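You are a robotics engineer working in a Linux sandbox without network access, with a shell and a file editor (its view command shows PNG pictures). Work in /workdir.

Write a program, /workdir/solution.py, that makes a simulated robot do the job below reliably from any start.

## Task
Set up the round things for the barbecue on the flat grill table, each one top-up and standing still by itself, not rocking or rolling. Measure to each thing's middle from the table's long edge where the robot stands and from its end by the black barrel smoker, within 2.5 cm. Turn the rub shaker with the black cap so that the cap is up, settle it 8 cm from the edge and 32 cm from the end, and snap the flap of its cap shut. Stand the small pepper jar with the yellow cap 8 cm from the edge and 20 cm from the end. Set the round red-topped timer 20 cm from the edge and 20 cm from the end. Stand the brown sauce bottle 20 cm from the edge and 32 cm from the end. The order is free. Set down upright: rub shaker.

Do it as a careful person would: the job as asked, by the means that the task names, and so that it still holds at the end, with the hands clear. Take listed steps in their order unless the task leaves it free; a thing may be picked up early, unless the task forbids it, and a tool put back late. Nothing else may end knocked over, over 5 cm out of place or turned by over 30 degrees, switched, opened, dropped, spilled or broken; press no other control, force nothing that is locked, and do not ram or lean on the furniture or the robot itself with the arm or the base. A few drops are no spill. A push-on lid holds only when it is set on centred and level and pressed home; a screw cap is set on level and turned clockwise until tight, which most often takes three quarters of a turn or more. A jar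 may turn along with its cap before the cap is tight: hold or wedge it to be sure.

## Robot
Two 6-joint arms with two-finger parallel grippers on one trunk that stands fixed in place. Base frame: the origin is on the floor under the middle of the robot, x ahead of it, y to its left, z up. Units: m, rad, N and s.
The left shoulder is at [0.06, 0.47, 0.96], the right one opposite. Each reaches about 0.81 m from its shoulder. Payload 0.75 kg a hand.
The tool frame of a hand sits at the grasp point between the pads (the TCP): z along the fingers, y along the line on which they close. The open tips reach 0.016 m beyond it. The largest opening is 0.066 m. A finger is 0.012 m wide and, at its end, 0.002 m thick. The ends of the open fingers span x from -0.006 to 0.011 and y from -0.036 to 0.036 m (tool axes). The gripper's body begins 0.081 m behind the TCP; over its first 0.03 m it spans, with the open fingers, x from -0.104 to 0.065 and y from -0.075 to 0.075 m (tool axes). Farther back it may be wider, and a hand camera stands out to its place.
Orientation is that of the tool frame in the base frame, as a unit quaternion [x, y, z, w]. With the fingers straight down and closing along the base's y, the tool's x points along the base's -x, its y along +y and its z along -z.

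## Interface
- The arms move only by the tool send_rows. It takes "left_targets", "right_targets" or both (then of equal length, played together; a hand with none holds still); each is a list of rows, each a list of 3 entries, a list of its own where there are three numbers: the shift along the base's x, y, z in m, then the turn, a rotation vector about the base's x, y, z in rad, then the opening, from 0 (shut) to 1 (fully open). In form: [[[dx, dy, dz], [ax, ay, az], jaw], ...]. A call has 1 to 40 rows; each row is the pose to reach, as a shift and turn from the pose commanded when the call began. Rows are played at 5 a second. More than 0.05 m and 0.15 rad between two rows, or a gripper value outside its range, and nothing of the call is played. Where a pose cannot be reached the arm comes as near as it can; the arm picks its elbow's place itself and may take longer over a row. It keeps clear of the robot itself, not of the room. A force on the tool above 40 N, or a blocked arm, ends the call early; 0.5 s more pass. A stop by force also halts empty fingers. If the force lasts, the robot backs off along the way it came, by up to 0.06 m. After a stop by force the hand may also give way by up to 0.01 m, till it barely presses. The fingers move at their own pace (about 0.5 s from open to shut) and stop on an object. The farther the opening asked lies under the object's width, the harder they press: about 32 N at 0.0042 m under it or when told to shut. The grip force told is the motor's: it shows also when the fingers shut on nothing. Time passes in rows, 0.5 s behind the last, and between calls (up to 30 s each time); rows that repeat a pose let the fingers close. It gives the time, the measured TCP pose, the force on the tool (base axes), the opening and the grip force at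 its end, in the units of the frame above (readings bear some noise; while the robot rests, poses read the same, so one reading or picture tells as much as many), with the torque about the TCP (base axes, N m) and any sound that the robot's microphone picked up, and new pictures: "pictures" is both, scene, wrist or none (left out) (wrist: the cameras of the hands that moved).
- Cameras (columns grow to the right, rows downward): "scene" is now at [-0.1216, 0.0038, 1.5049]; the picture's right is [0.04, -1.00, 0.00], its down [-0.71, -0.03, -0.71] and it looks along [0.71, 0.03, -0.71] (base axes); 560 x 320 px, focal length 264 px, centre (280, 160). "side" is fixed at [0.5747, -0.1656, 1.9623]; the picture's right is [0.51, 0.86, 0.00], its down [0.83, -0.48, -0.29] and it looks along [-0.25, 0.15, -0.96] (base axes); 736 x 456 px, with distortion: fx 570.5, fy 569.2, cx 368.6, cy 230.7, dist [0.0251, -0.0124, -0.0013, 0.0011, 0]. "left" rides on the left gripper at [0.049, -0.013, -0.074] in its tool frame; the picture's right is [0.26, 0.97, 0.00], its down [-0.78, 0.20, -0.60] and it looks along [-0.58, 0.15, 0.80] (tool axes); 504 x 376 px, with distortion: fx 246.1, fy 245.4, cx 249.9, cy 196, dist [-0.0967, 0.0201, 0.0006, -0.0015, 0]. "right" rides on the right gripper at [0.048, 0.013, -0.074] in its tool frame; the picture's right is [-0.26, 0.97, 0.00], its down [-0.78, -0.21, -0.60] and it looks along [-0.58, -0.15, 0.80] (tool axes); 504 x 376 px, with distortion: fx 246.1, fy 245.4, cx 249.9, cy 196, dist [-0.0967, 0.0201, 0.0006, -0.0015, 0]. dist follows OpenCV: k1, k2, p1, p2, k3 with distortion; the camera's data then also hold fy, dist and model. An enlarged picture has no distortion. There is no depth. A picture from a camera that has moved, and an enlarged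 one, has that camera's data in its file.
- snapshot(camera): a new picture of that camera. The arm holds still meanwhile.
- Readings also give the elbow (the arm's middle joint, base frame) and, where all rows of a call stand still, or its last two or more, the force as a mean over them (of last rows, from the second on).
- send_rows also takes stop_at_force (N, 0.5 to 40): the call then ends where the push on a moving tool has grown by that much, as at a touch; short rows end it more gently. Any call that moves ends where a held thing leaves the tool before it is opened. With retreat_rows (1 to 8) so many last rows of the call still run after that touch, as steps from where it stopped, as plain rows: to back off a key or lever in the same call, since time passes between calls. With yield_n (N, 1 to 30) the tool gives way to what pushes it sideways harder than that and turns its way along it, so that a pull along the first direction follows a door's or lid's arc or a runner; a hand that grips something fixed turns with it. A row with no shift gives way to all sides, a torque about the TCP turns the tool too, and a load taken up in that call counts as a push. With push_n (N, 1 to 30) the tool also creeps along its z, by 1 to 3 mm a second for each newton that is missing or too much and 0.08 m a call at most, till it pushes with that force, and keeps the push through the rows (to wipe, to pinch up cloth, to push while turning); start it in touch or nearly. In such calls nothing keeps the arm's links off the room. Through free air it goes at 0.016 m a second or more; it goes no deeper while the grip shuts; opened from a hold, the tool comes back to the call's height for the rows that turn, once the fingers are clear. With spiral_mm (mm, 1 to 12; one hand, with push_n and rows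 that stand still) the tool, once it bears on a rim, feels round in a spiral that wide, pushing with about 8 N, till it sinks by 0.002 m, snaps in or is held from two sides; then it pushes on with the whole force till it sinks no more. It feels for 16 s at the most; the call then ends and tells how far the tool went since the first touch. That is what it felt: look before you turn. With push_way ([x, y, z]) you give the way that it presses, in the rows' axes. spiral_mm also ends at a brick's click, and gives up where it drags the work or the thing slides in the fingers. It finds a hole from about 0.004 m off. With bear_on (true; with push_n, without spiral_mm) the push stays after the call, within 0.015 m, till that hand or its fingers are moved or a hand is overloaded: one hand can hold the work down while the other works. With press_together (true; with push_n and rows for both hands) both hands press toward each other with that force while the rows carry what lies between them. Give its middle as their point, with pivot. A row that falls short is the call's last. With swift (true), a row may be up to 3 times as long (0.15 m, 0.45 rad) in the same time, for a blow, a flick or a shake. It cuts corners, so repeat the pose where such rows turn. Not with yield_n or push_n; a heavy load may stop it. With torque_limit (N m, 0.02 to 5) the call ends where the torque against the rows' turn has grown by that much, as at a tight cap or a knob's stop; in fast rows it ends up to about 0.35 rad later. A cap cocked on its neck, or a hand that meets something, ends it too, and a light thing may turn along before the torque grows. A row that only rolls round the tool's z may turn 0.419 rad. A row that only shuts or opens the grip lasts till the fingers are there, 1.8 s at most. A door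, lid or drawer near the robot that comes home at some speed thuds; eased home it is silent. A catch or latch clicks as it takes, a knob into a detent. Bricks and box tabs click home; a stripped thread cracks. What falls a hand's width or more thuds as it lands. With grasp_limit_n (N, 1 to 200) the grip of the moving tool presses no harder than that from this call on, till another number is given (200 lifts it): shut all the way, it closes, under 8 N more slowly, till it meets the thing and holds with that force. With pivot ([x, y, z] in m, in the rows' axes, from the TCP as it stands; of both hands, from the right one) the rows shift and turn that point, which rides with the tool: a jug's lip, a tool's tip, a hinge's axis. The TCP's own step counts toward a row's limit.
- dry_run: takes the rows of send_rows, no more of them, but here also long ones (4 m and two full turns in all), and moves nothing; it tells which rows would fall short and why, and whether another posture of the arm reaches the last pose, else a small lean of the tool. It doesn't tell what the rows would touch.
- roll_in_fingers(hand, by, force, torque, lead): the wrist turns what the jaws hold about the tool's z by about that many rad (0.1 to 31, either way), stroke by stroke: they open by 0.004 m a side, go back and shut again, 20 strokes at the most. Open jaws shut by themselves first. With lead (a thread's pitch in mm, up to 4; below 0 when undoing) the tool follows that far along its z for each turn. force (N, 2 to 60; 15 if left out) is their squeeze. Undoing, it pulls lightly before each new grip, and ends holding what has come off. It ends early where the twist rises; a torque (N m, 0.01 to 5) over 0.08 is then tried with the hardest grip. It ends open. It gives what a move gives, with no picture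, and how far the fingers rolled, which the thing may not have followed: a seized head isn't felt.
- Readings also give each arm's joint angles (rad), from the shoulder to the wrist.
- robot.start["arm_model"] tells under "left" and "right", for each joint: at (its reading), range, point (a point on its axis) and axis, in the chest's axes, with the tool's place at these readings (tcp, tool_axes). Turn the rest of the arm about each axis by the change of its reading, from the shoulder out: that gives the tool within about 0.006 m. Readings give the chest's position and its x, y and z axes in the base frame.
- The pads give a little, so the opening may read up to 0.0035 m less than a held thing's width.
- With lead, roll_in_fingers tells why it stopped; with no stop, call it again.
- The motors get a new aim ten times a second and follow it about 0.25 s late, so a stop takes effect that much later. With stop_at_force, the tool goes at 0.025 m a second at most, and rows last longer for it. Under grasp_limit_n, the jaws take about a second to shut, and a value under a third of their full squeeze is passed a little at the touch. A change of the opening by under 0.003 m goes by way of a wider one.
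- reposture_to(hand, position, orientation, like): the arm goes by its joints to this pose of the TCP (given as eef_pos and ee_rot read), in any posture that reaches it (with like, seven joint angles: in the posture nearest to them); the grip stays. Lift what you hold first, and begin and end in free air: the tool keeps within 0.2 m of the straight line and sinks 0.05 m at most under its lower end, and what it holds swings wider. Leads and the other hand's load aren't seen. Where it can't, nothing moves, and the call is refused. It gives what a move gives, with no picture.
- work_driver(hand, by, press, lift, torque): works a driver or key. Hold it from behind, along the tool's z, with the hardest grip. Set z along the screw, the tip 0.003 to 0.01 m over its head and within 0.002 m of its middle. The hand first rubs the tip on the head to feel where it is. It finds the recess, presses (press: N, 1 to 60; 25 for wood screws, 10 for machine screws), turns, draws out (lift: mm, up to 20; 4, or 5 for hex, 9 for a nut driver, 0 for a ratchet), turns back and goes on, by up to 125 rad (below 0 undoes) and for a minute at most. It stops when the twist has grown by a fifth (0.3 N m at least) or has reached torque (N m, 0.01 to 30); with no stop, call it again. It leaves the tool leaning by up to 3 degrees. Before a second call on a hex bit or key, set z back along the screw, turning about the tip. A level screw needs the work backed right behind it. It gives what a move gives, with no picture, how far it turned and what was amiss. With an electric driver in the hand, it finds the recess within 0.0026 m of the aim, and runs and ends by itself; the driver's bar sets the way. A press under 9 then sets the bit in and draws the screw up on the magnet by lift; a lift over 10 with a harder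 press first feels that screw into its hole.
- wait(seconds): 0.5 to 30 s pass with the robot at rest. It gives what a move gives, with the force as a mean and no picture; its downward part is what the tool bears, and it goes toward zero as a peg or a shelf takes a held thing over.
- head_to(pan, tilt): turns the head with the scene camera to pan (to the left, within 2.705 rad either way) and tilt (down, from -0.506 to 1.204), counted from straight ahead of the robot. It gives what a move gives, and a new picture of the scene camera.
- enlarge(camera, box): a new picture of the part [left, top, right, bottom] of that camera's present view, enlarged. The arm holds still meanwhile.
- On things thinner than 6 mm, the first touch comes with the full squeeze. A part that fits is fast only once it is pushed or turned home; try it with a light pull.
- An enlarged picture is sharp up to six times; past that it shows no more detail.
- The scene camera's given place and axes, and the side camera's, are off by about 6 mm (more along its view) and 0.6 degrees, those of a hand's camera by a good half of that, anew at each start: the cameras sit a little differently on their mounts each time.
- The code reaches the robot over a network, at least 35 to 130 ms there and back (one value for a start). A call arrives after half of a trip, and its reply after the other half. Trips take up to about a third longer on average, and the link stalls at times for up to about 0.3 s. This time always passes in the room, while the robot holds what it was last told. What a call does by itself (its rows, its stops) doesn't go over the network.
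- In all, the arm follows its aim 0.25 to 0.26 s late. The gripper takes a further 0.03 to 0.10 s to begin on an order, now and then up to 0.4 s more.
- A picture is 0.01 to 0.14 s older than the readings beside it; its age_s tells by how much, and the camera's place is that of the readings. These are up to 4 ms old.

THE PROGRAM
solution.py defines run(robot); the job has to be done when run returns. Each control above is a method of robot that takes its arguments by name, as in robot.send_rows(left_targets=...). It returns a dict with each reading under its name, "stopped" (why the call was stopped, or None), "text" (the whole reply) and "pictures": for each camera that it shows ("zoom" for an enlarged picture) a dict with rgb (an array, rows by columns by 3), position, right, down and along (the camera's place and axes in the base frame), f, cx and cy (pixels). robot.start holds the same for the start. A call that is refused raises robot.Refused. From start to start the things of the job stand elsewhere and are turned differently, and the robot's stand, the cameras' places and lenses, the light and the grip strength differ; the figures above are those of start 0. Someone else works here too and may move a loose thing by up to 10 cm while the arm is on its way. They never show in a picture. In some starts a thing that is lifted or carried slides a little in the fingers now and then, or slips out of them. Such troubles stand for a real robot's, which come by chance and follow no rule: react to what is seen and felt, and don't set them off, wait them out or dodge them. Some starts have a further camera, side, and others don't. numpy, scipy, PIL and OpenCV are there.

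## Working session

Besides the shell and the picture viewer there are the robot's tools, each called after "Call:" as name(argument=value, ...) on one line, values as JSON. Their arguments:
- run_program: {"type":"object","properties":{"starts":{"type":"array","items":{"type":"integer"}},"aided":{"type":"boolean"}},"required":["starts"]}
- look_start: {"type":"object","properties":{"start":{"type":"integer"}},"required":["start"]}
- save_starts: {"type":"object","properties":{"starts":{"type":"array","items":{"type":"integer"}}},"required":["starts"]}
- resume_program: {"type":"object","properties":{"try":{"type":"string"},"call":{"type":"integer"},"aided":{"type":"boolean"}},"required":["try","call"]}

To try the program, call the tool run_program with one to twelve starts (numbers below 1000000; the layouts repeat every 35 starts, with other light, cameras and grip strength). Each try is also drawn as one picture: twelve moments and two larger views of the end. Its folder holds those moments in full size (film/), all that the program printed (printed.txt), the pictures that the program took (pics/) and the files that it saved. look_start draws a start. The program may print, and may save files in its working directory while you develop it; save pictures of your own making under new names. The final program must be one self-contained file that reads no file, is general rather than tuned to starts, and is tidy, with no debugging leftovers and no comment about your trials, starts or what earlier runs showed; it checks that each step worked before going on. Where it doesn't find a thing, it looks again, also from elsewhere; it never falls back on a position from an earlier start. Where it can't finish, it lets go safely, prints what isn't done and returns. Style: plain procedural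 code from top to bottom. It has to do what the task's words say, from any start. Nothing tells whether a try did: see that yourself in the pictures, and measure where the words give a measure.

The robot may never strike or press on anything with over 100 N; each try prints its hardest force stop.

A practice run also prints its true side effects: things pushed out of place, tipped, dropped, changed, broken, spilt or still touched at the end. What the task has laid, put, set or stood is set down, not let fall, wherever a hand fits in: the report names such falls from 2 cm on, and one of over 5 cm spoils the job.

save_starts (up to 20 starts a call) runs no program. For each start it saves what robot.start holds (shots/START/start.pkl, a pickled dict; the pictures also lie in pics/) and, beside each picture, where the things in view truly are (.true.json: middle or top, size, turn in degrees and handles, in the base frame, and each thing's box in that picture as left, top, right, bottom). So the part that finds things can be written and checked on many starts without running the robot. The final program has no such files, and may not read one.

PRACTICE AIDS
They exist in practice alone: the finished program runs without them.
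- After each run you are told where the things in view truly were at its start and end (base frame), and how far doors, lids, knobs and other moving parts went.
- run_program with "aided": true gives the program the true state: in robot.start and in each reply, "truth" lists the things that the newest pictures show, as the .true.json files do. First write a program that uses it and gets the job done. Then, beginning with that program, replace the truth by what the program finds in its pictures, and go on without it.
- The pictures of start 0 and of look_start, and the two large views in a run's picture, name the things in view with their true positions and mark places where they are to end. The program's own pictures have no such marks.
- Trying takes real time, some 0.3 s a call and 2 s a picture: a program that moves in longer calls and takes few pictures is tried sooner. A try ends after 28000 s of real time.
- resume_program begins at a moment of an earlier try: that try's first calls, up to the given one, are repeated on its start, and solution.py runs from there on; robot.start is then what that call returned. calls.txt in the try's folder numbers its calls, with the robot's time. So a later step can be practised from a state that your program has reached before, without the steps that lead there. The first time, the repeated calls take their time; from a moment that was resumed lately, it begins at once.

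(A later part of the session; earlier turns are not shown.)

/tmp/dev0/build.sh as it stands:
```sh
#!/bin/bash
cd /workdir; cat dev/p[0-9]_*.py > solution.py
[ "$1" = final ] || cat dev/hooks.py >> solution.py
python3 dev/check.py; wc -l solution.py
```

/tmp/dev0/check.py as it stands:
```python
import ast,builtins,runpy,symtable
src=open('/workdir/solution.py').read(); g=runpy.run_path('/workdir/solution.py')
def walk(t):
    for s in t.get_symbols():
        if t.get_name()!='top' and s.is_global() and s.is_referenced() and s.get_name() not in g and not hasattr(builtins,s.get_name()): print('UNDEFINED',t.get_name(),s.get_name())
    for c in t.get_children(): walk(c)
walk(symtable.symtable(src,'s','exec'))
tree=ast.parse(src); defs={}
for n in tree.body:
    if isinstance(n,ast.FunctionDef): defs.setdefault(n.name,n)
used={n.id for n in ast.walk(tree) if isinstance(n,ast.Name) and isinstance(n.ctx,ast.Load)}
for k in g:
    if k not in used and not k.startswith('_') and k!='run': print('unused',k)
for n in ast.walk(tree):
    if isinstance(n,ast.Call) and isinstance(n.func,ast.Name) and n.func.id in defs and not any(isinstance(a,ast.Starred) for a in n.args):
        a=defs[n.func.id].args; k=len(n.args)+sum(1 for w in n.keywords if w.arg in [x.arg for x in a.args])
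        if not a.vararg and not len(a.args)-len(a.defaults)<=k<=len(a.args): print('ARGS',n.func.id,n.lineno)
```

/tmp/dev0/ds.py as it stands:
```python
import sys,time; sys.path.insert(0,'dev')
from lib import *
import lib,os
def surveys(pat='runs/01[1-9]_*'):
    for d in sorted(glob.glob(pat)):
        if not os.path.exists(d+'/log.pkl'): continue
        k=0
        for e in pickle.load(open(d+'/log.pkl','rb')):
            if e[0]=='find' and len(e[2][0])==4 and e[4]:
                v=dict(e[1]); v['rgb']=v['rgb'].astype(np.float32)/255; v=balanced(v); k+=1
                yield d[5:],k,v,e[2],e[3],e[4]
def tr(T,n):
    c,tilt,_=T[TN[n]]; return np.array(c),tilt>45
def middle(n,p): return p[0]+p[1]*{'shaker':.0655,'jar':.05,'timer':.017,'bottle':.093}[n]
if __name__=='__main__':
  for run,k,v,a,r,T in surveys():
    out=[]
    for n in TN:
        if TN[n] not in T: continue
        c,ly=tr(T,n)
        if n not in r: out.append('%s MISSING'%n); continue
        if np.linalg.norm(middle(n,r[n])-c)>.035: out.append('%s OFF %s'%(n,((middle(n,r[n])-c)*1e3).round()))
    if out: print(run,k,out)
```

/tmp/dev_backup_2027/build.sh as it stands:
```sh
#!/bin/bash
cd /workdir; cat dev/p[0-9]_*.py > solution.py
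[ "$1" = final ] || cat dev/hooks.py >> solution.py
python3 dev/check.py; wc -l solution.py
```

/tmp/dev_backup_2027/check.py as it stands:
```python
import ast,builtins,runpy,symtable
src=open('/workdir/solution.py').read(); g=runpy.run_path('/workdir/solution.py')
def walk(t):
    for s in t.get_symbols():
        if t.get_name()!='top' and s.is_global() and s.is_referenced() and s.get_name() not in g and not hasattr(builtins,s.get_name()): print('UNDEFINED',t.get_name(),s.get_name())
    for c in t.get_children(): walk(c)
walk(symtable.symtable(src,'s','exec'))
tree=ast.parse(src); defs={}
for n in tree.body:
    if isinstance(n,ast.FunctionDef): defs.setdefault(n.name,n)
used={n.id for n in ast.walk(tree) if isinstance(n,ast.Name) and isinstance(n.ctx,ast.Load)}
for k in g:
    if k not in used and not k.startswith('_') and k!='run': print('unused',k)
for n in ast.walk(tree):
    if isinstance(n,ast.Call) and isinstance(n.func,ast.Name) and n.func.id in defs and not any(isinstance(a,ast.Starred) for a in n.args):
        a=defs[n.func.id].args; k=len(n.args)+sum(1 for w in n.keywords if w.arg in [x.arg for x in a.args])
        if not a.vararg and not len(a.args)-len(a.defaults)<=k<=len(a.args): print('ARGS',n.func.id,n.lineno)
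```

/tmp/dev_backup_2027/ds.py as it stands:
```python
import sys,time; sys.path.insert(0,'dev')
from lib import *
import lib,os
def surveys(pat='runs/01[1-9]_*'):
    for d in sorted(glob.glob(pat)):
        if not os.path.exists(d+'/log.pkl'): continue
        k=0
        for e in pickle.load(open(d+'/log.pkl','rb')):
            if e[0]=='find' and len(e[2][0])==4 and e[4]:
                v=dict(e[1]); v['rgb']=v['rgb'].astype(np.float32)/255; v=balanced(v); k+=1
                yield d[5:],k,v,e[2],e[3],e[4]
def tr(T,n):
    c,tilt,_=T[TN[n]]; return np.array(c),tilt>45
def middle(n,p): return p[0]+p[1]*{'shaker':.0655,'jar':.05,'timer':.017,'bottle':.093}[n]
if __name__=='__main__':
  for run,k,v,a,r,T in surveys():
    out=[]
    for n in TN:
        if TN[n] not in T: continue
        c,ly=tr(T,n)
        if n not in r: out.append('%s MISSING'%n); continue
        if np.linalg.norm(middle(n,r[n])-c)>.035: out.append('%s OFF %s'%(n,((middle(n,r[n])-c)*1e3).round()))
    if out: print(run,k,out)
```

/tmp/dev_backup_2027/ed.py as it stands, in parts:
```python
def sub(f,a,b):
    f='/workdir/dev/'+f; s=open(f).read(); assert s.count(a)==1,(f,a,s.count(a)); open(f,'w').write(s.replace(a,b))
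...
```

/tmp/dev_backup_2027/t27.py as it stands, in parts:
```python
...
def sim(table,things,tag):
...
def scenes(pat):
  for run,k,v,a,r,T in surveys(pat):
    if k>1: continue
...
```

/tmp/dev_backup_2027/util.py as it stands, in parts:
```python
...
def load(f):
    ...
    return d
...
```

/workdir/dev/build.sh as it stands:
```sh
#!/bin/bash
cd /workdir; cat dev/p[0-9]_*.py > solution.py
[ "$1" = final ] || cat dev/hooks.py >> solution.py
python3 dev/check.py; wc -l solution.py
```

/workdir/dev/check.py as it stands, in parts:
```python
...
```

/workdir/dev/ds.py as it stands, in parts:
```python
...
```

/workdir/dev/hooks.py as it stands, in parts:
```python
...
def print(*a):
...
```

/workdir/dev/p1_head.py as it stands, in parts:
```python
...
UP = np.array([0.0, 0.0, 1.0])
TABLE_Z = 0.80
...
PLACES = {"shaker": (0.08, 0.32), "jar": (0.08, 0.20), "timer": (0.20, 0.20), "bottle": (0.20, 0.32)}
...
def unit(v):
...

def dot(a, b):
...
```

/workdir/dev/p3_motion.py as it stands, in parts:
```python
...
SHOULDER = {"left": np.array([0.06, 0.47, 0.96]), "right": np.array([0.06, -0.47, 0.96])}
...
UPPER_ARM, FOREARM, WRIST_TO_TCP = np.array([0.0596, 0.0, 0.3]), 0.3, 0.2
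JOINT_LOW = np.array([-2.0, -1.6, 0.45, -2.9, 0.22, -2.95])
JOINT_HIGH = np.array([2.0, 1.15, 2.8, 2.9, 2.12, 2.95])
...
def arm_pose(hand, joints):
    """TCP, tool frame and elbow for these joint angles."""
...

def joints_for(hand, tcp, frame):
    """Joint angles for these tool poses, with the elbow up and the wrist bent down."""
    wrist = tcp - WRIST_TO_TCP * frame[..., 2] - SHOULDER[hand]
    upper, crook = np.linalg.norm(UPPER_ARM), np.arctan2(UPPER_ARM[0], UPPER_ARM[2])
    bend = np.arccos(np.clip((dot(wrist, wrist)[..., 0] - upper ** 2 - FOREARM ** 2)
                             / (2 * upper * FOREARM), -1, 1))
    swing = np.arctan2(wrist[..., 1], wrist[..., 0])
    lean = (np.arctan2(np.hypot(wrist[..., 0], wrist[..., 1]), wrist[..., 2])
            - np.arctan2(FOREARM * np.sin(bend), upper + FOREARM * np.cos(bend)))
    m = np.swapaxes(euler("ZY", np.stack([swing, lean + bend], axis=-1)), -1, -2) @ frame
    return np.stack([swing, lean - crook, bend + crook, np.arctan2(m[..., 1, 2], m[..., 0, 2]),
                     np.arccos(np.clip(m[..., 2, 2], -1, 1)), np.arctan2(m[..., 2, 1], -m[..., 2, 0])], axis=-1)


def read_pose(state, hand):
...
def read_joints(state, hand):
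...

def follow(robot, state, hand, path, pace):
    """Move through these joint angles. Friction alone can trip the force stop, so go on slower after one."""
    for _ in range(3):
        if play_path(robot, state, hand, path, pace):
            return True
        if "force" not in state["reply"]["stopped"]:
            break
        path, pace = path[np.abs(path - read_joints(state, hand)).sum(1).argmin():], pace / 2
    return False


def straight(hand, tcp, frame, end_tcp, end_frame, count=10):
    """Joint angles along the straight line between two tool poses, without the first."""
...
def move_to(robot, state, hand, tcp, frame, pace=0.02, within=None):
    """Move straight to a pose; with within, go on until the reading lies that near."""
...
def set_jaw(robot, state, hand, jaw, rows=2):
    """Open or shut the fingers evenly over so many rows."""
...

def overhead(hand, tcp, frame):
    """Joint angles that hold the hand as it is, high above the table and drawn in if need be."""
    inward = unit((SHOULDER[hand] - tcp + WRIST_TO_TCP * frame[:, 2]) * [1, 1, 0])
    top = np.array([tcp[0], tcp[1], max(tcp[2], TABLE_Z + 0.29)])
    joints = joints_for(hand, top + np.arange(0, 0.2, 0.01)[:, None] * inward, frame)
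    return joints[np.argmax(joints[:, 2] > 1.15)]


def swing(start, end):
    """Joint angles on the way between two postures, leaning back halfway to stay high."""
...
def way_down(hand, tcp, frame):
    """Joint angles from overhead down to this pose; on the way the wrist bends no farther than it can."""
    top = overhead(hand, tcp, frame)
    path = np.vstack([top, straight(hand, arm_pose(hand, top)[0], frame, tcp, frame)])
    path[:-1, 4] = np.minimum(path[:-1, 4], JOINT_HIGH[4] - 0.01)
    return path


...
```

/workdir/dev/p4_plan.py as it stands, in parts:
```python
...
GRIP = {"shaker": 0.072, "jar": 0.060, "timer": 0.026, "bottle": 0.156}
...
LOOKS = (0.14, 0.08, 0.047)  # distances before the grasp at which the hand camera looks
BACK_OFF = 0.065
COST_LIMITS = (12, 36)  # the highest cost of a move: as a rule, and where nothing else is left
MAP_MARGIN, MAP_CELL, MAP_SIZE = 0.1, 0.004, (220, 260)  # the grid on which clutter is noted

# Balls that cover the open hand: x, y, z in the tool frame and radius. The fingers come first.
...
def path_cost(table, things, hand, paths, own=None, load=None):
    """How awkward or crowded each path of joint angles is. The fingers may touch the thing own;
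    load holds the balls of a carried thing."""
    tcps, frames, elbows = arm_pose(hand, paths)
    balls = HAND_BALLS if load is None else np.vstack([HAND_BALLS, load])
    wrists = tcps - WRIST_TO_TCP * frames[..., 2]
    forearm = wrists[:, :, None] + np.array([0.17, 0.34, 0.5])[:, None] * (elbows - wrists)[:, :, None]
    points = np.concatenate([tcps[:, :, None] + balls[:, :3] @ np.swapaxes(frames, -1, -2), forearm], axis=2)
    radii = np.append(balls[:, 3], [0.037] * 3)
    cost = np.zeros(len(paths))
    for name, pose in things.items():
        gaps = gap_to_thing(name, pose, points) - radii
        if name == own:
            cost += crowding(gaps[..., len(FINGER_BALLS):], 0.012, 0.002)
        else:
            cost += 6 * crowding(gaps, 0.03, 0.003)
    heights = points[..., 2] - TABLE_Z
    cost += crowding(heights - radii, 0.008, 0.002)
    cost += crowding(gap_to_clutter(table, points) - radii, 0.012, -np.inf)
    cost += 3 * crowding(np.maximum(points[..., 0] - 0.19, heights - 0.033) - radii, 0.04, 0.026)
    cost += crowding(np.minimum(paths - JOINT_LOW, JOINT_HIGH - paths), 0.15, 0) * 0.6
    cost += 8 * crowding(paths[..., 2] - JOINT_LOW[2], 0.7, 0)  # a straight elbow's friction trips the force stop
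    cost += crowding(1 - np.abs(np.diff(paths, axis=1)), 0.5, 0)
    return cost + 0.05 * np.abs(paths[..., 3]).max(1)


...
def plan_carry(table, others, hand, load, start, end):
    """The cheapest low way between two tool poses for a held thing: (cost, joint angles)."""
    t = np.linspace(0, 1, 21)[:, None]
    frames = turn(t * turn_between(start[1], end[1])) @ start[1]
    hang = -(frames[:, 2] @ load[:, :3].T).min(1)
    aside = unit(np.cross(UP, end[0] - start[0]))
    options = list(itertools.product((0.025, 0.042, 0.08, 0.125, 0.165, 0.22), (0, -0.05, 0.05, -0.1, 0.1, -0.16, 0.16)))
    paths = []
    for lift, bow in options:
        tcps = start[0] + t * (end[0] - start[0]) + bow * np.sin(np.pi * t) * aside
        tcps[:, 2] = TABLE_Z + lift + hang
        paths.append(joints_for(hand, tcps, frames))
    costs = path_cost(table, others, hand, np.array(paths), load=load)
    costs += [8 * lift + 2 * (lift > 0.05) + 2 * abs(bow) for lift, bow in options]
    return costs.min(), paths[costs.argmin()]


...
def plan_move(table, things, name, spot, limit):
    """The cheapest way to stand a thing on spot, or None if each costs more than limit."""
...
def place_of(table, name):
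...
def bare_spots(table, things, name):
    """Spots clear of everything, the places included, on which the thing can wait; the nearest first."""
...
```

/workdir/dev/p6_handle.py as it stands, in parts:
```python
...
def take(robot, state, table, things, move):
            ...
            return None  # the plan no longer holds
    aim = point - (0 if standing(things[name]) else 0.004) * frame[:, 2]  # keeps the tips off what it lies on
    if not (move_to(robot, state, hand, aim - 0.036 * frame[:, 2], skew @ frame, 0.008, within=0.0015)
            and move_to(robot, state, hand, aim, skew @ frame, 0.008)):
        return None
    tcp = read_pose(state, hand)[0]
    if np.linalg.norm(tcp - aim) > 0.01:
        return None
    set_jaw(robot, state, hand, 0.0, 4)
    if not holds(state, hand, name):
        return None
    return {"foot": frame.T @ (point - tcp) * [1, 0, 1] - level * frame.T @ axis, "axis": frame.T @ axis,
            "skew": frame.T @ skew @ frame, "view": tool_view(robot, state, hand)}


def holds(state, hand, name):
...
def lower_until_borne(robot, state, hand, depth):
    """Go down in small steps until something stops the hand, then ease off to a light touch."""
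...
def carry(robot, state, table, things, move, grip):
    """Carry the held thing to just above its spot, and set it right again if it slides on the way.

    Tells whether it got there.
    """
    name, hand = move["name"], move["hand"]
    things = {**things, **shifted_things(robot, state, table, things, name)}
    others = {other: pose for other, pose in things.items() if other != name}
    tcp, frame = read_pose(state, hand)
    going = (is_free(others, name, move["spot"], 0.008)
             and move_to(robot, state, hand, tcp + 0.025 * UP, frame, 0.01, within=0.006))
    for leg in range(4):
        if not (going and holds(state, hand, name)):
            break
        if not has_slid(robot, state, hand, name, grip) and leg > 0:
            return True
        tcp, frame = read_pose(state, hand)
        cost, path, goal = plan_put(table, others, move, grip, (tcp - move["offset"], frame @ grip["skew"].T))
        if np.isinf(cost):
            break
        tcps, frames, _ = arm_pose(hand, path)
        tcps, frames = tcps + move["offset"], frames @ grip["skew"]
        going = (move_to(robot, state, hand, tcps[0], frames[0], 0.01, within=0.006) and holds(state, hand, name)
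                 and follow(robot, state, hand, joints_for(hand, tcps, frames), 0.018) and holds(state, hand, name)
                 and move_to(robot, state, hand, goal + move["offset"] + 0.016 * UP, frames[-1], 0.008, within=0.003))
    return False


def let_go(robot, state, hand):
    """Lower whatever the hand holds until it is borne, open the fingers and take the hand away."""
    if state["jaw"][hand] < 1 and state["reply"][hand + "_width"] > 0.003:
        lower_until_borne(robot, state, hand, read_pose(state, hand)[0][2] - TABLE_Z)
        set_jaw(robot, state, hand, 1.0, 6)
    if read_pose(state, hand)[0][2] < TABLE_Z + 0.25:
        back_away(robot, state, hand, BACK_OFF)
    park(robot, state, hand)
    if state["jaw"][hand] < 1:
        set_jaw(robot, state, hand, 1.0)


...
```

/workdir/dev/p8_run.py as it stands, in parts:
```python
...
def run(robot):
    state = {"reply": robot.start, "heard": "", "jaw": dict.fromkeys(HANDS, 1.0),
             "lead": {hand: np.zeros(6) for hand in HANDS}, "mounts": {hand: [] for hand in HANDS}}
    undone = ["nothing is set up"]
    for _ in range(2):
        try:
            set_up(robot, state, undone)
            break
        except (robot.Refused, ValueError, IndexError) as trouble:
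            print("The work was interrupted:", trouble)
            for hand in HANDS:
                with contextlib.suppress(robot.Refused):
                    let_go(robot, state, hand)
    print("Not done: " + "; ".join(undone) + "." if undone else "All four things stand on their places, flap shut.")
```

```bash
cd /workdir/dev; python3 - <<'E'
from ed import *
sub('p3_motion.py','''def overhead(hand, tcp, frame):
    """Joint angles that hold the hand as it is, high above the table and drawn in if need be."""
    inward = unit((SHOULDER[hand] - tcp + WRIST_TO_TCP * frame[:, 2]) * [1, 1, 0])
    top = np.array([tcp[0], tcp[1], max(tcp[2], TABLE_Z + 0.29)])
    joints = joints_for(hand, top + np.arange(0, 0.2, 0.01)[:, None] * inward, frame)
    return joints[np.argmax(joints[:, 2] > 1.15)]


''','''def drawn_in(hand, tcp, frame, reach):
    """The TCP, moved level towards the shoulder if the wrist would else lie beyond reach of it."""
    wrist = wrist_from_shoulder(hand, tcp, frame)
    level, allowed = wrist * [1, 1, 0], np.sqrt(np.maximum(reach ** 2 - wrist[..., 2:] ** 2, 0))
    return tcp - unit(level) * np.maximum(np.sqrt(dot(level, level)) - allowed, 0)


''')
sub('p3_motion.py','''    top = overhead(hand, tcp, frame)
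    path = np.vstack([top, straight(hand, arm_pose(hand, top)[0], frame, tcp, frame)])
''','''    top = drawn_in(hand, np.append(tcp[:2], max(tcp[2], TABLE_Z + 0.29)), frame, EASY_REACH)
    path = joints_for(hand, np.linspace(top, tcp, 11), frame)
''')
sub('p3_motion.py','''def joints_for(hand, tcp, frame):
    """Joint angles for these tool poses, with the elbow up and the wrist bent down."""
    wrist = tcp - WRIST_TO_TCP * frame[..., 2] - SHOULDER[hand]
''','''def wrist_from_shoulder(hand, tcp, frame):
    return tcp - WRIST_TO_TCP * frame[..., 2] - SHOULDER[hand]


def joints_for(hand, tcp, frame):
    """Joint angles for these tool poses, with the elbow up and the wrist bent down."""
    wrist = wrist_from_shoulder(hand, tcp, frame)
''')
sub('p3_motion.py','''JOINT_LOW =''','''EASY_REACH = 0.535  # of the wrist from the shoulder; with a straighter elbow, friction reads as a large force
JOINT_LOW =''')
sub('p3_motion.py','''        path, pace = path[np.abs(path - read_joints(state, hand)).sum(1).argmin():], pace / 2
    return False
''','''        path, pace = path[nearest_step(state, hand, path):], pace / 2
    return False
''')
sub('p3_motion.py','''def follow(robot''','''def nearest_step(state, hand, path):
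    return np.abs(path - read_joints(state, hand)).sum(1).argmin()


def follow(robot''')
sub('p4_plan.py','''    hang = -(frames[:, 2] @ load[:, :3].T).min(1)
    aside = unit(np.cross(UP, end[0] - start[0]))
    options = list(itertools.product((0.025, 0.042, 0.08, 0.125, 0.165, 0.22), (0, -0.05, 0.05, -0.1, 0.1, -0.16, 0.16)))
    paths = []
    for lift, bow in options:
        tcps = start[0] + t * (end[0] - start[0]) + bow * np.sin(np.pi * t) * aside
        tcps[:, 2] = TABLE_Z + lift + hang
        paths.append(joints_for(hand, tcps, frames))
    costs = path_cost(table, others, hand, np.array(paths), load=load)
    costs += [8 * lift + 2 * (lift > 0.05) + 2 * abs(bow) for lift, bow in options]
    return costs.min(), paths[costs.argmin()]
''','''    line = start[0] + t * (end[0] - start[0])
    line[:, 2] = TABLE_Z + LIFTS[0] - (frames[:, 2] @ load[:, :3].T).min(1)
    reaches = np.linalg.norm(wrist_from_shoulder(hand, line, frames), axis=1, keepdims=True)
    reaches = np.maximum(reaches[0] + t * (reaches[-1] - reaches[0]), EASY_REACH + 0.02)
    lifts, bows = np.array(list(itertools.product(LIFTS, BOWS))).T
    aside = np.sin(np.pi * t) * unit(np.cross(UP, end[0] - start[0]))
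    tcps = drawn_in(hand, line + bows[:, None, None] * aside + (lifts[:, None, None] - LIFTS[0]) * UP, frames, reaches)
    paths = joints_for(hand, tcps, frames)
    costs = path_cost(table, others, hand, paths, load=load) + 8 * lifts + 2 * (lifts > 0.05) + 2 * np.abs(bows)
    for k in (0, -1):
        slanting = np.linalg.norm((tcps[:, k] - line[k])[:, :2], axis=1) > 0.005
        if slanting.any():
            rises = joints_for(hand, np.linspace(line[k], tcps[slanting, k], 5, axis=1), frames[k])
            costs[slanting] += 0.2 * path_cost(table, others, hand, rises, load=load)
    return costs.min(), paths[costs.argmin()]
''')
sub('p4_plan.py','''BACK_OFF = 0.065
''','''BACK_OFF = 0.065
LIFTS = (0.025, 0.042, 0.08, 0.125, 0.165, 0.22)  # heights over the table at which a thing may be carried
BOWS = (0, -0.05, 0.05, -0.1, 0.1, -0.16, 0.16)  # and how far its way may bend sideways
''')
sub('p4_plan.py','''0.7, 0)  # a straight elbow's friction trips the force stop''','''0.7, 0)''')
sub('p6_handle.py','''        going = (move_to(robot, state, hand, tcps[0], frames[0], 0.01, within=0.006) and holds(state, hand, name)
                 and follow(robot, state, hand, joints_for(hand, tcps, frames), 0.018) and holds(state, hand, name)
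                 and move_to(robot, state, hand, goal + move["offset"] + 0.016 * UP, frames[-1], 0.008, within=0.003))
    return False
''','''        path = joints_for(hand, tcps, frames)
        going = (move_to(robot, state, hand, tcps[0], frames[0], 0.01, within=0.006) and holds(state, hand, name)
                 and follow(robot, state, hand, path, 0.018) and holds(state, hand, name))
        if going:
            going = move_to(robot, state, hand, goal + move["offset"] + 0.016 * UP, frames[-1], 0.008, within=0.003)
        elif holds(state, hand, name):  # stopped on the way: take it back to where there is room for it
            follow(robot, state, hand, path[nearest_step(state, hand, path)::-1], 0.01)
            move_to(robot, state, hand, tcp, frame, 0.008, within=0.006)
    return False
''')
sub('p6_handle.py','''        lower_until_borne(robot, state, hand, read_pose(state, hand)[0][2] - TABLE_Z)
        set_jaw''','''        for _ in range(8):  # high up, friction may feel like a touch
            lower_until_borne(robot, state, hand, read_pose(state, hand)[0][2] - TABLE_Z)
            if read_pose(state, hand)[0][2] < TABLE_Z + state["grip_height"] + 0.045:
                break
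        set_jaw''')
sub('p6_handle.py','''    set_jaw(robot, state, hand, 0.0, 4)
''','''    state["grip_height"] = GRIP[name]
    set_jaw(robot, state, hand, 0.0, 4)
''')
sub('p8_run.py','''"heard": "", "jaw"''','''"heard": "", "grip_height": 0.0, "jaw"''')
E
cd ..; export OMP_NUM_THREADS=1 OPENBLAS_NUM_THREADS=1; (timeout 550 python3 dev/t27.py 'runs/02[1]_*' 0 0 > /tmp/a.txt 2>&1 &) ; timeout 550 python3 dev/t27.py 'runs/02[8]_*' 0 0 > /tmp/b.txt 2>&1;  cat /tmp/a.txt /tmp/b.txt
```

```text
021_start10 tr 0.5 | jr 0.6 | bl 0.5 | sl 3.2  16s
021_start11 tl 0.9 | jl 0.5 | sl 3.9 | bl 0.5  22s
021_start20 tr 0.6 | jr 0.6 | br 0.8 | sl 3.7  19s
021_start21 jr 0.4 | tr 3.9 | sl 3.0 | bl 1.1  10s
021_start22 tl 1.5 | jl 0.4 | bl 1.8 | sl 3.1  17s
021_start23 jr 0.4 | tr 4.0 | sl 3.0 | bl 0.9  13s
021_start24 tr 1.2 | jr 0.5 | sl 3.1 | bl 0.8  20s
028_start121 tr 0.8 | sr 3.9 | jr 0.7 | br 0.5  27s
028_start54 bl* 0.6 | tl* 13.2 | jl 5.1 | br 0.4 | tr 2.2 | sl 4.3  100s
028_start83 tr 0.6 | jr 1.1 | bl 1.1 | sl 2.9  16s
028_start86 tr 0.9 | sr 4.2 | jr 0.6 | br 0.6  23s
```

```bash
cd /workdir; export OMP_NUM_THREADS=1 OPENBLAS_NUM_THREADS=1; cat > dev/t40.py <<'E'
from t27 import *
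az=lambda R:np.degrees(np.arctan2(R[1,2],R[0,2]))
def show(tag,table,th,n,spot=None):
    m=plan_move(table,th,n,place_of(table,n) if spot is None else spot,36)
    print(tag,n,m and '%s %.1f sl%.2f az %.0f>%.0f'%(m['hand'],m['cost'],np.arcsin(-m['put'][2,2]),az(m['pick']),az(m['put'])))
for run,table,things in scenes('runs/028_start54'):
    sh=np.array([.028,0,0]); table['corner']=table['corner']+sh; things={n:(p[0]+sh,p[1]) for n,p in things.items()}
    print({n:p[0].round(3) for n,p in things.items()})
    P=lambda *ns:{**things,**{n:(place_of(table,n),UP) for n in ns}}
    wo=lambda th,*ns:{k:v for k,v in th.items() if k not in ns}
    for n in things: show('start',table,things,n)
    show('alone',table,wo(things,'jar','bottle','shaker'),'timer')
    show('no bottle,jar',table,wo(things,'jar','bottle'),'timer')
    show('no bottle',table,wo(things,'bottle'),'timer')
    show('no bottle, jar placed',table,wo(P('jar'),'bottle'),'timer')
    show('jar placed',table,P('jar'),'timer')
    show('jar,bottle placed',table,P('jar','bottle'),'timer')
    show('jar,shaker placed',table,P('jar','shaker'),'timer')
    show('no bottle',table,wo(things,'bottle'),'jar')
    show('bottle placed',table,P('bottle'),'jar')
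    print([s[:2].round(2).tolist() for s in bare_spots(table,things,'bottle')])
    print([s[:2].round(2).tolist() for s in bare_spots(table,things,'jar')])
    sim(table,dict(things),run)
    im=np.clip(np.dstack([table['clutter'][h] for h in (.03,.03,.055)])*5000,0,255).astype(np.uint8)
    for n,p in {**things,**{k+'p':(place_of(table,k),UP) for k in PLACES}}.items():
        i,j=((p[0][:2]-table['corner'][:2]+MAP_MARGIN)/MAP_CELL).astype(int); im=np.ascontiguousarray(im); cv2.circle(im,(j,i),7,(0,160,0) if n[-1]=='p' else (255,0,0),1)
    cv2.imwrite('dev/m.png',cv2.resize(im[::-1,::-1],None,fx=2.5,fy=2.5))
E
timeout 500 python3 dev/t40.py
```

```text
{'bottle': array([0.599, 0.217, 0.8  ]), 'jar': array([0.527, 0.072, 0.8  ]), 'timer': array([0.619, 0.126, 0.8  ]), 'shaker': array([0.486, 0.297, 0.821])}
start bottle left 1.1 sl0.80 az -50>-50
start jar left 0.3 sl0.85 az -30>-30
start timer None
start shaker left 4.0 sl0.40 az -28>-130
alone timer left 1.5 sl0.68 az -0>-20
no bottle,jar timer left 1.5 sl0.68 az -0>-20
no bottle timer left 4.1 sl0.68 az -70>-20
no bottle, jar placed timer left 9.7 sl0.80 az -60>-80
jar placed timer left 20.1 sl0.68 az 20>-80
jar,bottle placed timer None
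jar,shaker placed timer left 22.7 sl0.68 az 20>-100
no bottle jar left 0.3 sl0.85 az -30>-30
bottle placed jar None
[[0.66, 0.26], [0.39, -0.01], [0.67, -0.12], [0.4, -0.12], [0.45, -0.18], [0.4, -0.18], [0.34, -0.18]]
[[0.39, 0.1], [0.39, -0.01], [0.34, -0.07], [0.4, -0.12], [0.67, -0.12], [0.45, -0.18], [0.34, -0.13], [0.4, -0.18], [0.34, -0.18]]
028_start54 bl* 0.6 | tl* 5.7 | jl 5.1 | bl 0.4 | tr 2.2 | sl 4.1  62s
```

View /workdir/dev/m.png

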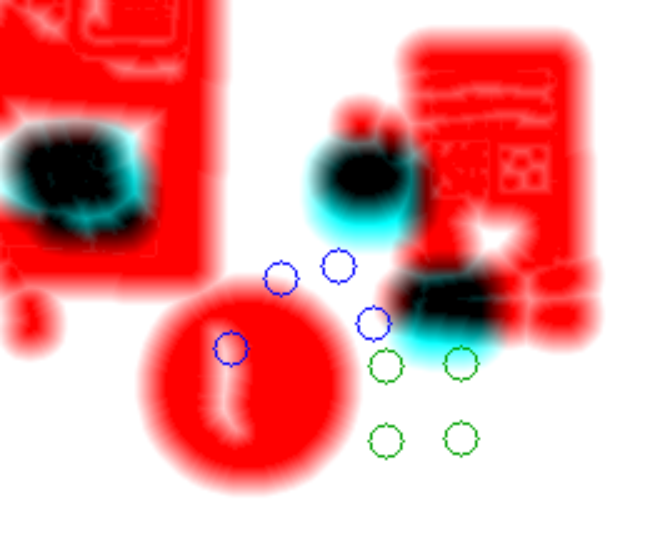

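```bash
cd /workdir; dev/build.sh; cat > dev/chk.py <<'E'
import sys,re,glob
# end errors from the report text pasted in runs/*/ (if any)
for d in sys.argv[1:]:
    import os; print(d,os.listdir('/workdir/runs/'+d)[:0],[f for f in os.listdir('/workdir/runs/'+d) if not f.startswith(('dbg','clutter'))])
E
python3 dev/chk.py 028_start54
```

```text
1554 solution.py
028_start54 [] ['log.txt', 'film', 'calls.txt', 'solution.py', 'printed.txt', 'pics', 'log.pkl', 'film.png']
```

Call:
run_program(starts=[73,74,76,77,78,85,89,54], aided=true)

```text
start 73: the program ran to its end; ended at 398 s after 216 calls; force stops 0; side effects: none; picture: runs/029_start73/film.png
truly, at the start (base frame, m): barbecue rub shaker middle [0.366, 0.294, 0.834], turned -89.0 degrees; grill table front top [0.33, 0.585, 0.8], turned -90.0 degrees; shaker flap middle [0.284, 0.293, 0.84], turned to 62.0 degrees (shut 0.0, open 130.0); spice jar middle [0.563, 0.036, 0.85], turned -85.0 degrees; kitchen timer middle [0.46, 0.061, 0.817], turned -11.0 degrees; barbecue sauce bottle middle [0.551, 0.127, 0.893], turned -13.0 degrees; sauce flip lid middle [0.551, 0.126, 0.991], turned to -0.0 degrees (shut 0.0, open 150.0); black sifter cap middle [0.307, 0.296, 0.834], turned -89.0 degrees; dinner plate middle [0.36, 0.26, 0.812], turned -90.0 degrees; smoker lid middle [0.599, -0.561, 0.872], turned to -0.0 degrees (shut 0.0, open 102.0); dial middle [0.46, 0.061, 0.848], turned to 0.0 degrees (shut 0.0, open 355.0)
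truly, at the end (base frame, m): barbecue rub shaker middle [0.28, 0.031, 0.865], turned 22.0 degrees; grill table front top [0.33, 0.585, 0.8], turned -90.0 degrees; shaker flap middle [0.292, 0.032, 0.936], turned to -0.0 degrees (shut 0.0, open 130.0); spice jar middle [0.281, -0.089, 0.85], turned -36.0 degrees; kitchen timer middle [0.398, -0.086, 0.817], turned -23.0 degrees; barbecue sauce bottle middle [0.389, 0.039, 0.893], turned -33.0 degrees; dinner plate middle [0.36, 0.26, 0.812], turned -90.0 degrees; smoker lid middle [0.599, -0.561, 0.872], turned to -0.0 degrees (shut 0.0, open 102.0)
truly, parts that move: shaker flap turns from 0 (shut) to 130 (open) degrees: 62 at the start, 0 to 62 on the way, -0 at the end; sauce flip lid turns from 0 (shut) to 150 (open) degrees: -0 at the start, -0 to 0.2 on the way, -0 at the end; smoker lid turns from 0 (shut) to 102 (open) degrees: -0 at the start, -0 to -0 on the way, -0 at the end; dial turns from 0 (shut) to 355 (open) degrees: 0 at the start, 0 to 0 on the way, 0 at the end
All four things stand on their places, flap shut.

start 74: the program ran to its end; ended at 346 s after 184 calls; force stops 3, the hardest at 40 N; side effects: none; picture: runs/029_start74/film.png
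truly, at the start (base frame, m): barbecue rub shaker middle [0.366, 0.144, 0.834], turned -89.0 degrees; grill table front top [0.33, 0.435, 0.8], turned -90.0 degrees; shaker flap middle [0.284, 0.143, 0.84], turned to 62.0 degrees (shut 0.0, open 130.0); spice jar middle [0.478, -0.098, 0.85], turned -5.0 degrees; kitchen timer middle [0.55, 0.011, 0.817], turned 31.0 degrees; barbecue sauce bottle middle [0.646, 0.066, 0.893], turned 8.0 degrees; lid middle [0.478, -0.098, 0.894], turned -5.0 degrees
truly, at the end (base frame, m): barbecue rub shaker middle [0.289, -0.111, 0.865], turned 48.0 degrees; grill table front top [0.33, 0.435, 0.8], turned -90.0 degrees; shaker flap middle [0.3, -0.105, 0.936], turned to -0.0 degrees (shut 0.0, open 130.0); spice jar middle [0.281, -0.231, 0.85], turned 19.0 degrees; kitchen timer middle [0.399, -0.23, 0.817], turned 52.0 degrees; barbecue sauce bottle middle [0.401, -0.116, 0.893], turned -30.0 degrees; lid middle [0.281, -0.231, 0.894], turned 19.0 degrees; sauce flip lid middle [0.401, -0.117, 0.991], turned to -0.0 degrees (shut 0.0, open 150.0); dial middle [0.399, -0.23, 0.848], turned to 0.0 degrees (shut 0.0, open 355.0); black sifter cap middle [0.289, -0.111, 0.925], turned 48.0 degrees
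truly, parts that move: shaker flap turns from 0 (shut) to 130 (open) degrees: 62 at the start, -0 to 62 on the way, -0 at the end; dial turns from 0 (shut) to 355 (open) degrees: 0 at the start, 0 to 0 on the way, 0 at the end; sauce flip lid turns from 0 (shut) to 150 (open) degrees: -0 at the start, -0 to -0 on the way, -0 at the end
All four things stand on their places, flap shut.

start 76: the program ran to its end; ended at 401 s after 214 calls; force stops 3, the hardest at 40 N; side effects: none; picture: runs/029_start76/film.png
truly, at the start (base frame, m): barbecue rub shaker middle [0.366, 0.144, 0.834], turned -89.0 degrees; grill table front top [0.33, 0.435, 0.8], turned -90.0 degrees; shaker flap middle [0.284, 0.143, 0.84], turned to 62.0 degrees (shut 0.0, open 130.0); spice jar middle [0.504, -0.076, 0.85], turned -157.0 degrees; kitchen timer middle [0.546, 0.022, 0.817], turned -178.0 degrees; barbecue sauce bottle middle [0.662, 0.071, 0.893], turned 108.0 degrees; tongs middle [0.518, -0.286, 0.815], turned -90.0 degrees
truly, at the end (base frame, m): barbecue rub shaker middle [0.274, -0.112, 0.865], turned 47.0 degrees; grill table front top [0.33, 0.435, 0.8], turned -90.0 degrees; shaker flap middle [0.284, -0.106, 0.936], turned to -0.0 degrees (shut 0.0, open 130.0); spice jar middle [0.284, -0.231, 0.85], turned -158.0 degrees; kitchen timer middle [0.397, -0.235, 0.817], turned -159.0 degrees; barbecue sauce bottle middle [0.394, -0.113, 0.893], turned 68.0 degrees; lid middle [0.284, -0.231, 0.894], turned -158.0 degrees; dial middle [0.397, -0.235, 0.848], turned to 0.0 degrees (shut 0.0, open 355.0); sauce flip lid middle [0.395, -0.113, 0.991], turned to -0.0 degrees (shut 0.0, open 150.0); black sifter cap middle [0.274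, -0.112, 0.925], turned 47.0 degrees; tongs middle [0.518, -0.286, 0.815], turned -90.0 degrees
truly, parts that move: shaker flap turns from 0 (shut) to 130 (open) degrees: 62 at the start, 0 to 62 on the way, -0 at the end; dial turns from 0 (shut) to 355 (open) degrees: 0 at the start, 0 to 0 on the way, 0 at the end; sauce flip lid turns from 0 (shut) to 150 (open) degrees: -0 at the start, -0 to -0 on the way, -0 at the end
All four things stand on their places, flap shut.

start 77: the program ran to its end; ended at 396 s after 219 calls; force stops 1, the hardest at 40 N; side effects: none; picture: runs/029_start77/film.png
truly, at the start (base frame, m): barbecue rub shaker middle [0.366, 0.144, 0.834], turned -89.0 degrees; grill table front top [0.33, 0.435, 0.8], turned -90.0 degrees; shaker flap middle [0.284, 0.143, 0.84], turned to 62.0 degrees (shut 0.0, open 130.0); spice jar middle [0.58, -0.126, 0.85], turned -83.0 degrees; kitchen timer middle [0.464, -0.078, 0.817], turned -110.0 degrees; barbecue sauce bottle middle [0.58, 0.047, 0.893], turned 174.0 degrees; tongs middle [0.518, -0.286, 0.815], turned -90.0 degrees
truly, at the end (base frame, m): barbecue rub shaker middle [0.282, -0.11, 0.865], turned 46.0 degrees; grill table front top [0.33, 0.435, 0.8], turned -90.0 degrees; shaker flap middle [0.293, -0.105, 0.936], turned to -0.0 degrees (shut 0.0, open 130.0); spice jar middle [0.276, -0.227, 0.85], turned -83.0 degrees; kitchen timer middle [0.397, -0.228, 0.817], turned -114.0 degrees; barbecue sauce bottle middle [0.394, -0.112, 0.893], turned 144.0 degrees; lid middle [0.276, -0.227, 0.894], turned -83.0 degrees; dial middle [0.397, -0.228, 0.848], turned to 0.0 degrees (shut 0.0, open 355.0); sauce flip lid middle [0.394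, -0.112, 0.991], turned to -0.0 degrees (shut 0.0, open 150.0); black sifter cap middle [0.282, -0.11, 0.925], turned 46.0 degrees; tongs middle [0.518, -0.286, 0.815], turned -90.0 degrees
truly, parts that move: shaker flap turns from 0 (shut) to 130 (open) degrees: 62 at the start, -0 to 62 on the way, -0 at the end; dial turns from 0 (shut) to 355 (open) degrees: 0 at the start, 0 to 0.9 on the way, 0 at the end; sauce flip lid turns from 0 (shut) to 150 (open) degrees: -0 at the start, -0 to -0 on the way, -0 at the end
All four things stand on their places, flap shut.

start 78: the program ran to its end; ended at 428 s after 223 calls; force stops 3, the hardest at 40 N; side effects: none; picture: runs/029_start78/film.png
truly, at the start (base frame, m): barbecue rub shaker middle [0.416, 0.294, 0.834], turned -89.0 degrees; grill table front top [0.38, 0.585, 0.8], turned -90.0 degrees; shaker flap middle [0.334, 0.293, 0.84], turned to 62.0 degrees (shut 0.0, open 130.0); spice jar middle [0.547, 0.072, 0.85], turned 124.0 degrees; kitchen timer middle [0.616, 0.158, 0.817], turned 149.0 degrees; barbecue sauce bottle middle [0.743, 0.218, 0.893], turned 75.0 degrees; black sifter cap middle [0.357, 0.296, 0.834], turned -89.0 degrees; dinner plate middle [0.41, 0.26, 0.812], turned -90.0 degrees; lid middle [0.547, 0.072, 0.894], turned 124.0 degrees
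truly, at the end (base frame, m): barbecue rub shaker middle [0.342, 0.045, 0.865], turned 77.0 degrees; grill table front top [0.38, 0.585, 0.8], turned -90.0 degrees; shaker flap middle [0.348, 0.055, 0.936], turned to -0.0 degrees (shut 0.0, open 130.0); spice jar middle [0.342, -0.076, 0.85], turned 105.0 degrees; kitchen timer middle [0.461, -0.074, 0.817], turned 170.0 degrees; barbecue sauce bottle middle [0.458, 0.047, 0.893], turned 77.0 degrees; dinner plate middle [0.41, 0.26, 0.812], turned -90.0 degrees
truly, parts that move: shaker flap turns from 0 (shut) to 130 (open) degrees: 62 at the start, -0 to 62 on the way, -0 at the end; dial turns from 0 (shut) to 355 (open) degrees: 0 at the start, 0 to 0 on the way, 0 at the end; sauce flip lid turns from 0 (shut) to 150 (open) degrees: -0 at the start, -0 to -0 on the way, -0 at the end
All four things stand on their places, flap shut.

start 85: the program ran to its end; ended at 413 s after 221 calls; force stops 0; side effects: none; picture: runs/029_start85/film.png
truly, at the start (base frame, m): barbecue rub shaker middle [0.366, 0.144, 0.834], turned -89.0 degrees; grill table front top [0.33, 0.435, 0.8], turned -90.0 degrees; shaker flap middle [0.284, 0.143, 0.84], turned to 62.0 degrees (shut 0.0, open 130.0); spice jar middle [0.583, -0.063, 0.85], turned -174.0 degrees; kitchen timer middle [0.467, -0.081, 0.817], turned -39.0 degrees; barbecue sauce bottle middle [0.615, 0.047, 0.893], turned 75.0 degrees; dial middle [0.467, -0.081, 0.848], turned to 0.0 degrees (shut 0.0, open 355.0)
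truly, at the end (base frame, m): barbecue rub shaker middle [0.281, -0.117, 0.865], turned 36.0 degrees; grill table front top [0.33, 0.435, 0.8], turned -90.0 degrees; shaker flap middle [0.292, -0.114, 0.936], turned to -0.0 degrees (shut 0.0, open 130.0); spice jar middle [0.282, -0.237, 0.85], turned 126.0 degrees; kitchen timer middle [0.395, -0.238, 0.817], turned -39.0 degrees; barbecue sauce bottle middle [0.39, -0.123, 0.893], turned 35.0 degrees; lid middle [0.282, -0.237, 0.894], turned 126.0 degrees; sauce flip lid middle [0.39, -0.124, 0.991], turned to -0.0 degrees (shut 0.0, open 150.0); dial middle [0.395, -0.238, 0.848], turned to 0.0 degrees (shut 0.0, open 355.0); black sifter cap middle [0.281, -0.117, 0.925], turned 36.0 degrees
truly, parts that move: shaker flap turns from 0 (shut) to 130 (open) degrees: 62 at the start, -0 to 62 on the way, -0 at the end; dial turns from 0 (shut) to 355 (open) degrees: 0 at the start, 0 to 0 on the way, 0 at the end; sauce flip lid turns from 0 (shut) to 150 (open) degrees: -0 at the start, -0 to -0 on the way, -0 at the end
All four things stand on their places, flap shut.

start 89: the program ran to its end; ended at 604 s after 292 calls; force stops 0; side effects: none; picture: runs/029_start89/film.png
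truly, at the start (base frame, m): barbecue rub shaker middle [0.416, 0.294, 0.834], turned -89.0 degrees; grill table front top [0.38, 0.585, 0.8], turned -90.0 degrees; shaker flap middle [0.334, 0.293, 0.84], turned to 62.0 degrees (shut 0.0, open 130.0); spice jar middle [0.528, 0.067, 0.85], turned -3.0 degrees; kitchen timer middle [0.623, 0.121, 0.817], turned -21.0 degrees; barbecue sauce bottle middle [0.608, 0.216, 0.893], turned -148.0 degrees; black sifter cap middle [0.357, 0.296, 0.834], turned -89.0 degrees; sauce flip lid middle [0.608, 0.216, 0.991], turned to -0.0 degrees (shut 0.0, open 150.0); dinner plate middle [0.41, 0.26, 0.812], turned -90.0 degrees; lid middle [0.528, 0.067, 0.894], turned -3.0 degrees
truly, at the end (base frame, m): barbecue rub shaker middle [0.324, 0.048, 0.865], turned 75.0 degrees; grill table front top [0.38, 0.585, 0.8], turned -90.0 degrees; shaker flap middle [0.331, 0.059, 0.936], turned to -0.0 degrees (shut 0.0, open 130.0); spice jar middle [0.328, -0.079, 0.85], turned 28.0 degrees; kitchen timer middle [0.453, -0.076, 0.817], turned -18.0 degrees; barbecue sauce bottle middle [0.451, 0.045, 0.893], turned -167.0 degrees; dinner plate middle [0.41, 0.26, 0.812], turned -90.0 degrees
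truly, parts that move: shaker flap turns from 0 (shut) to 130 (open) degrees: 62 at the start, 0 to 62 on the way, -0 at the end; sauce flip lid turns from 0 (shut) to 150 (open) degrees: -0 at the start, -0 to -0 on the way, -0 at the end; dial turns from 0 (shut) to 355 (open) degrees: 0 at the start, 0 to 6.9 on the way, 1 at the end
All four things stand on their places, flap shut.

start 54: the program ran to its end; ended at 609 s after 315 calls; force stops 0; side effects: none; picture: runs/029_start54/film.png
truly, at the start (base frame, m): barbecue rub shaker middle [0.416, 0.294, 0.834], turned -89.0 degrees; grill table front top [0.38, 0.585, 0.8], turned -90.0 degrees; shaker flap middle [0.334, 0.293, 0.84], turned to 62.0 degrees (shut 0.0, open 130.0); spice jar middle [0.528, 0.067, 0.85], turned -3.0 degrees; kitchen timer middle [0.623, 0.121, 0.817], turned -21.0 degrees; barbecue sauce bottle middle [0.608, 0.216, 0.893], turned -148.0 degrees; sauce flip lid middle [0.608, 0.216, 0.991], turned to -0.0 degrees (shut 0.0, open 150.0); black sifter cap middle [0.357, 0.296, 0.834], turned -89.0 degrees; lid middle [0.528, 0.067, 0.894], turned -3.0 degrees; dinner plate middle [0.41, 0.26, 0.812], turned -90.0 degrees
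truly, at the end (base frame, m): barbecue rub shaker middle [0.332, 0.041, 0.865], turned 54.0 degrees; grill table front top [0.38, 0.585, 0.8], turned -90.0 degrees; shaker flap middle [0.342, 0.048, 0.936], turned to -0.0 degrees (shut 0.0, open 130.0); spice jar middle [0.33, -0.075, 0.85], turned 28.0 degrees; kitchen timer middle [0.449, -0.077, 0.817], turned -14.0 degrees; barbecue sauce bottle middle [0.458, 0.045, 0.893], turned -166.0 degrees; dinner plate middle [0.411, 0.259, 0.812], turned -90.0 degrees
truly, parts that move: shaker flap turns from 0 (shut) to 130 (open) degrees: 62 at the start, -0 to 62 on the way, -0 at the end; sauce flip lid turns from 0 (shut) to 150 (open) degrees: -0 at the start, -0 to -0 on the way, -0 at the end; dial turns from 0 (shut) to 355 (open) degrees: 0 at the start, 0 to 0 on the way, 0 at the end
All four things stand on their places, flap shut.
```

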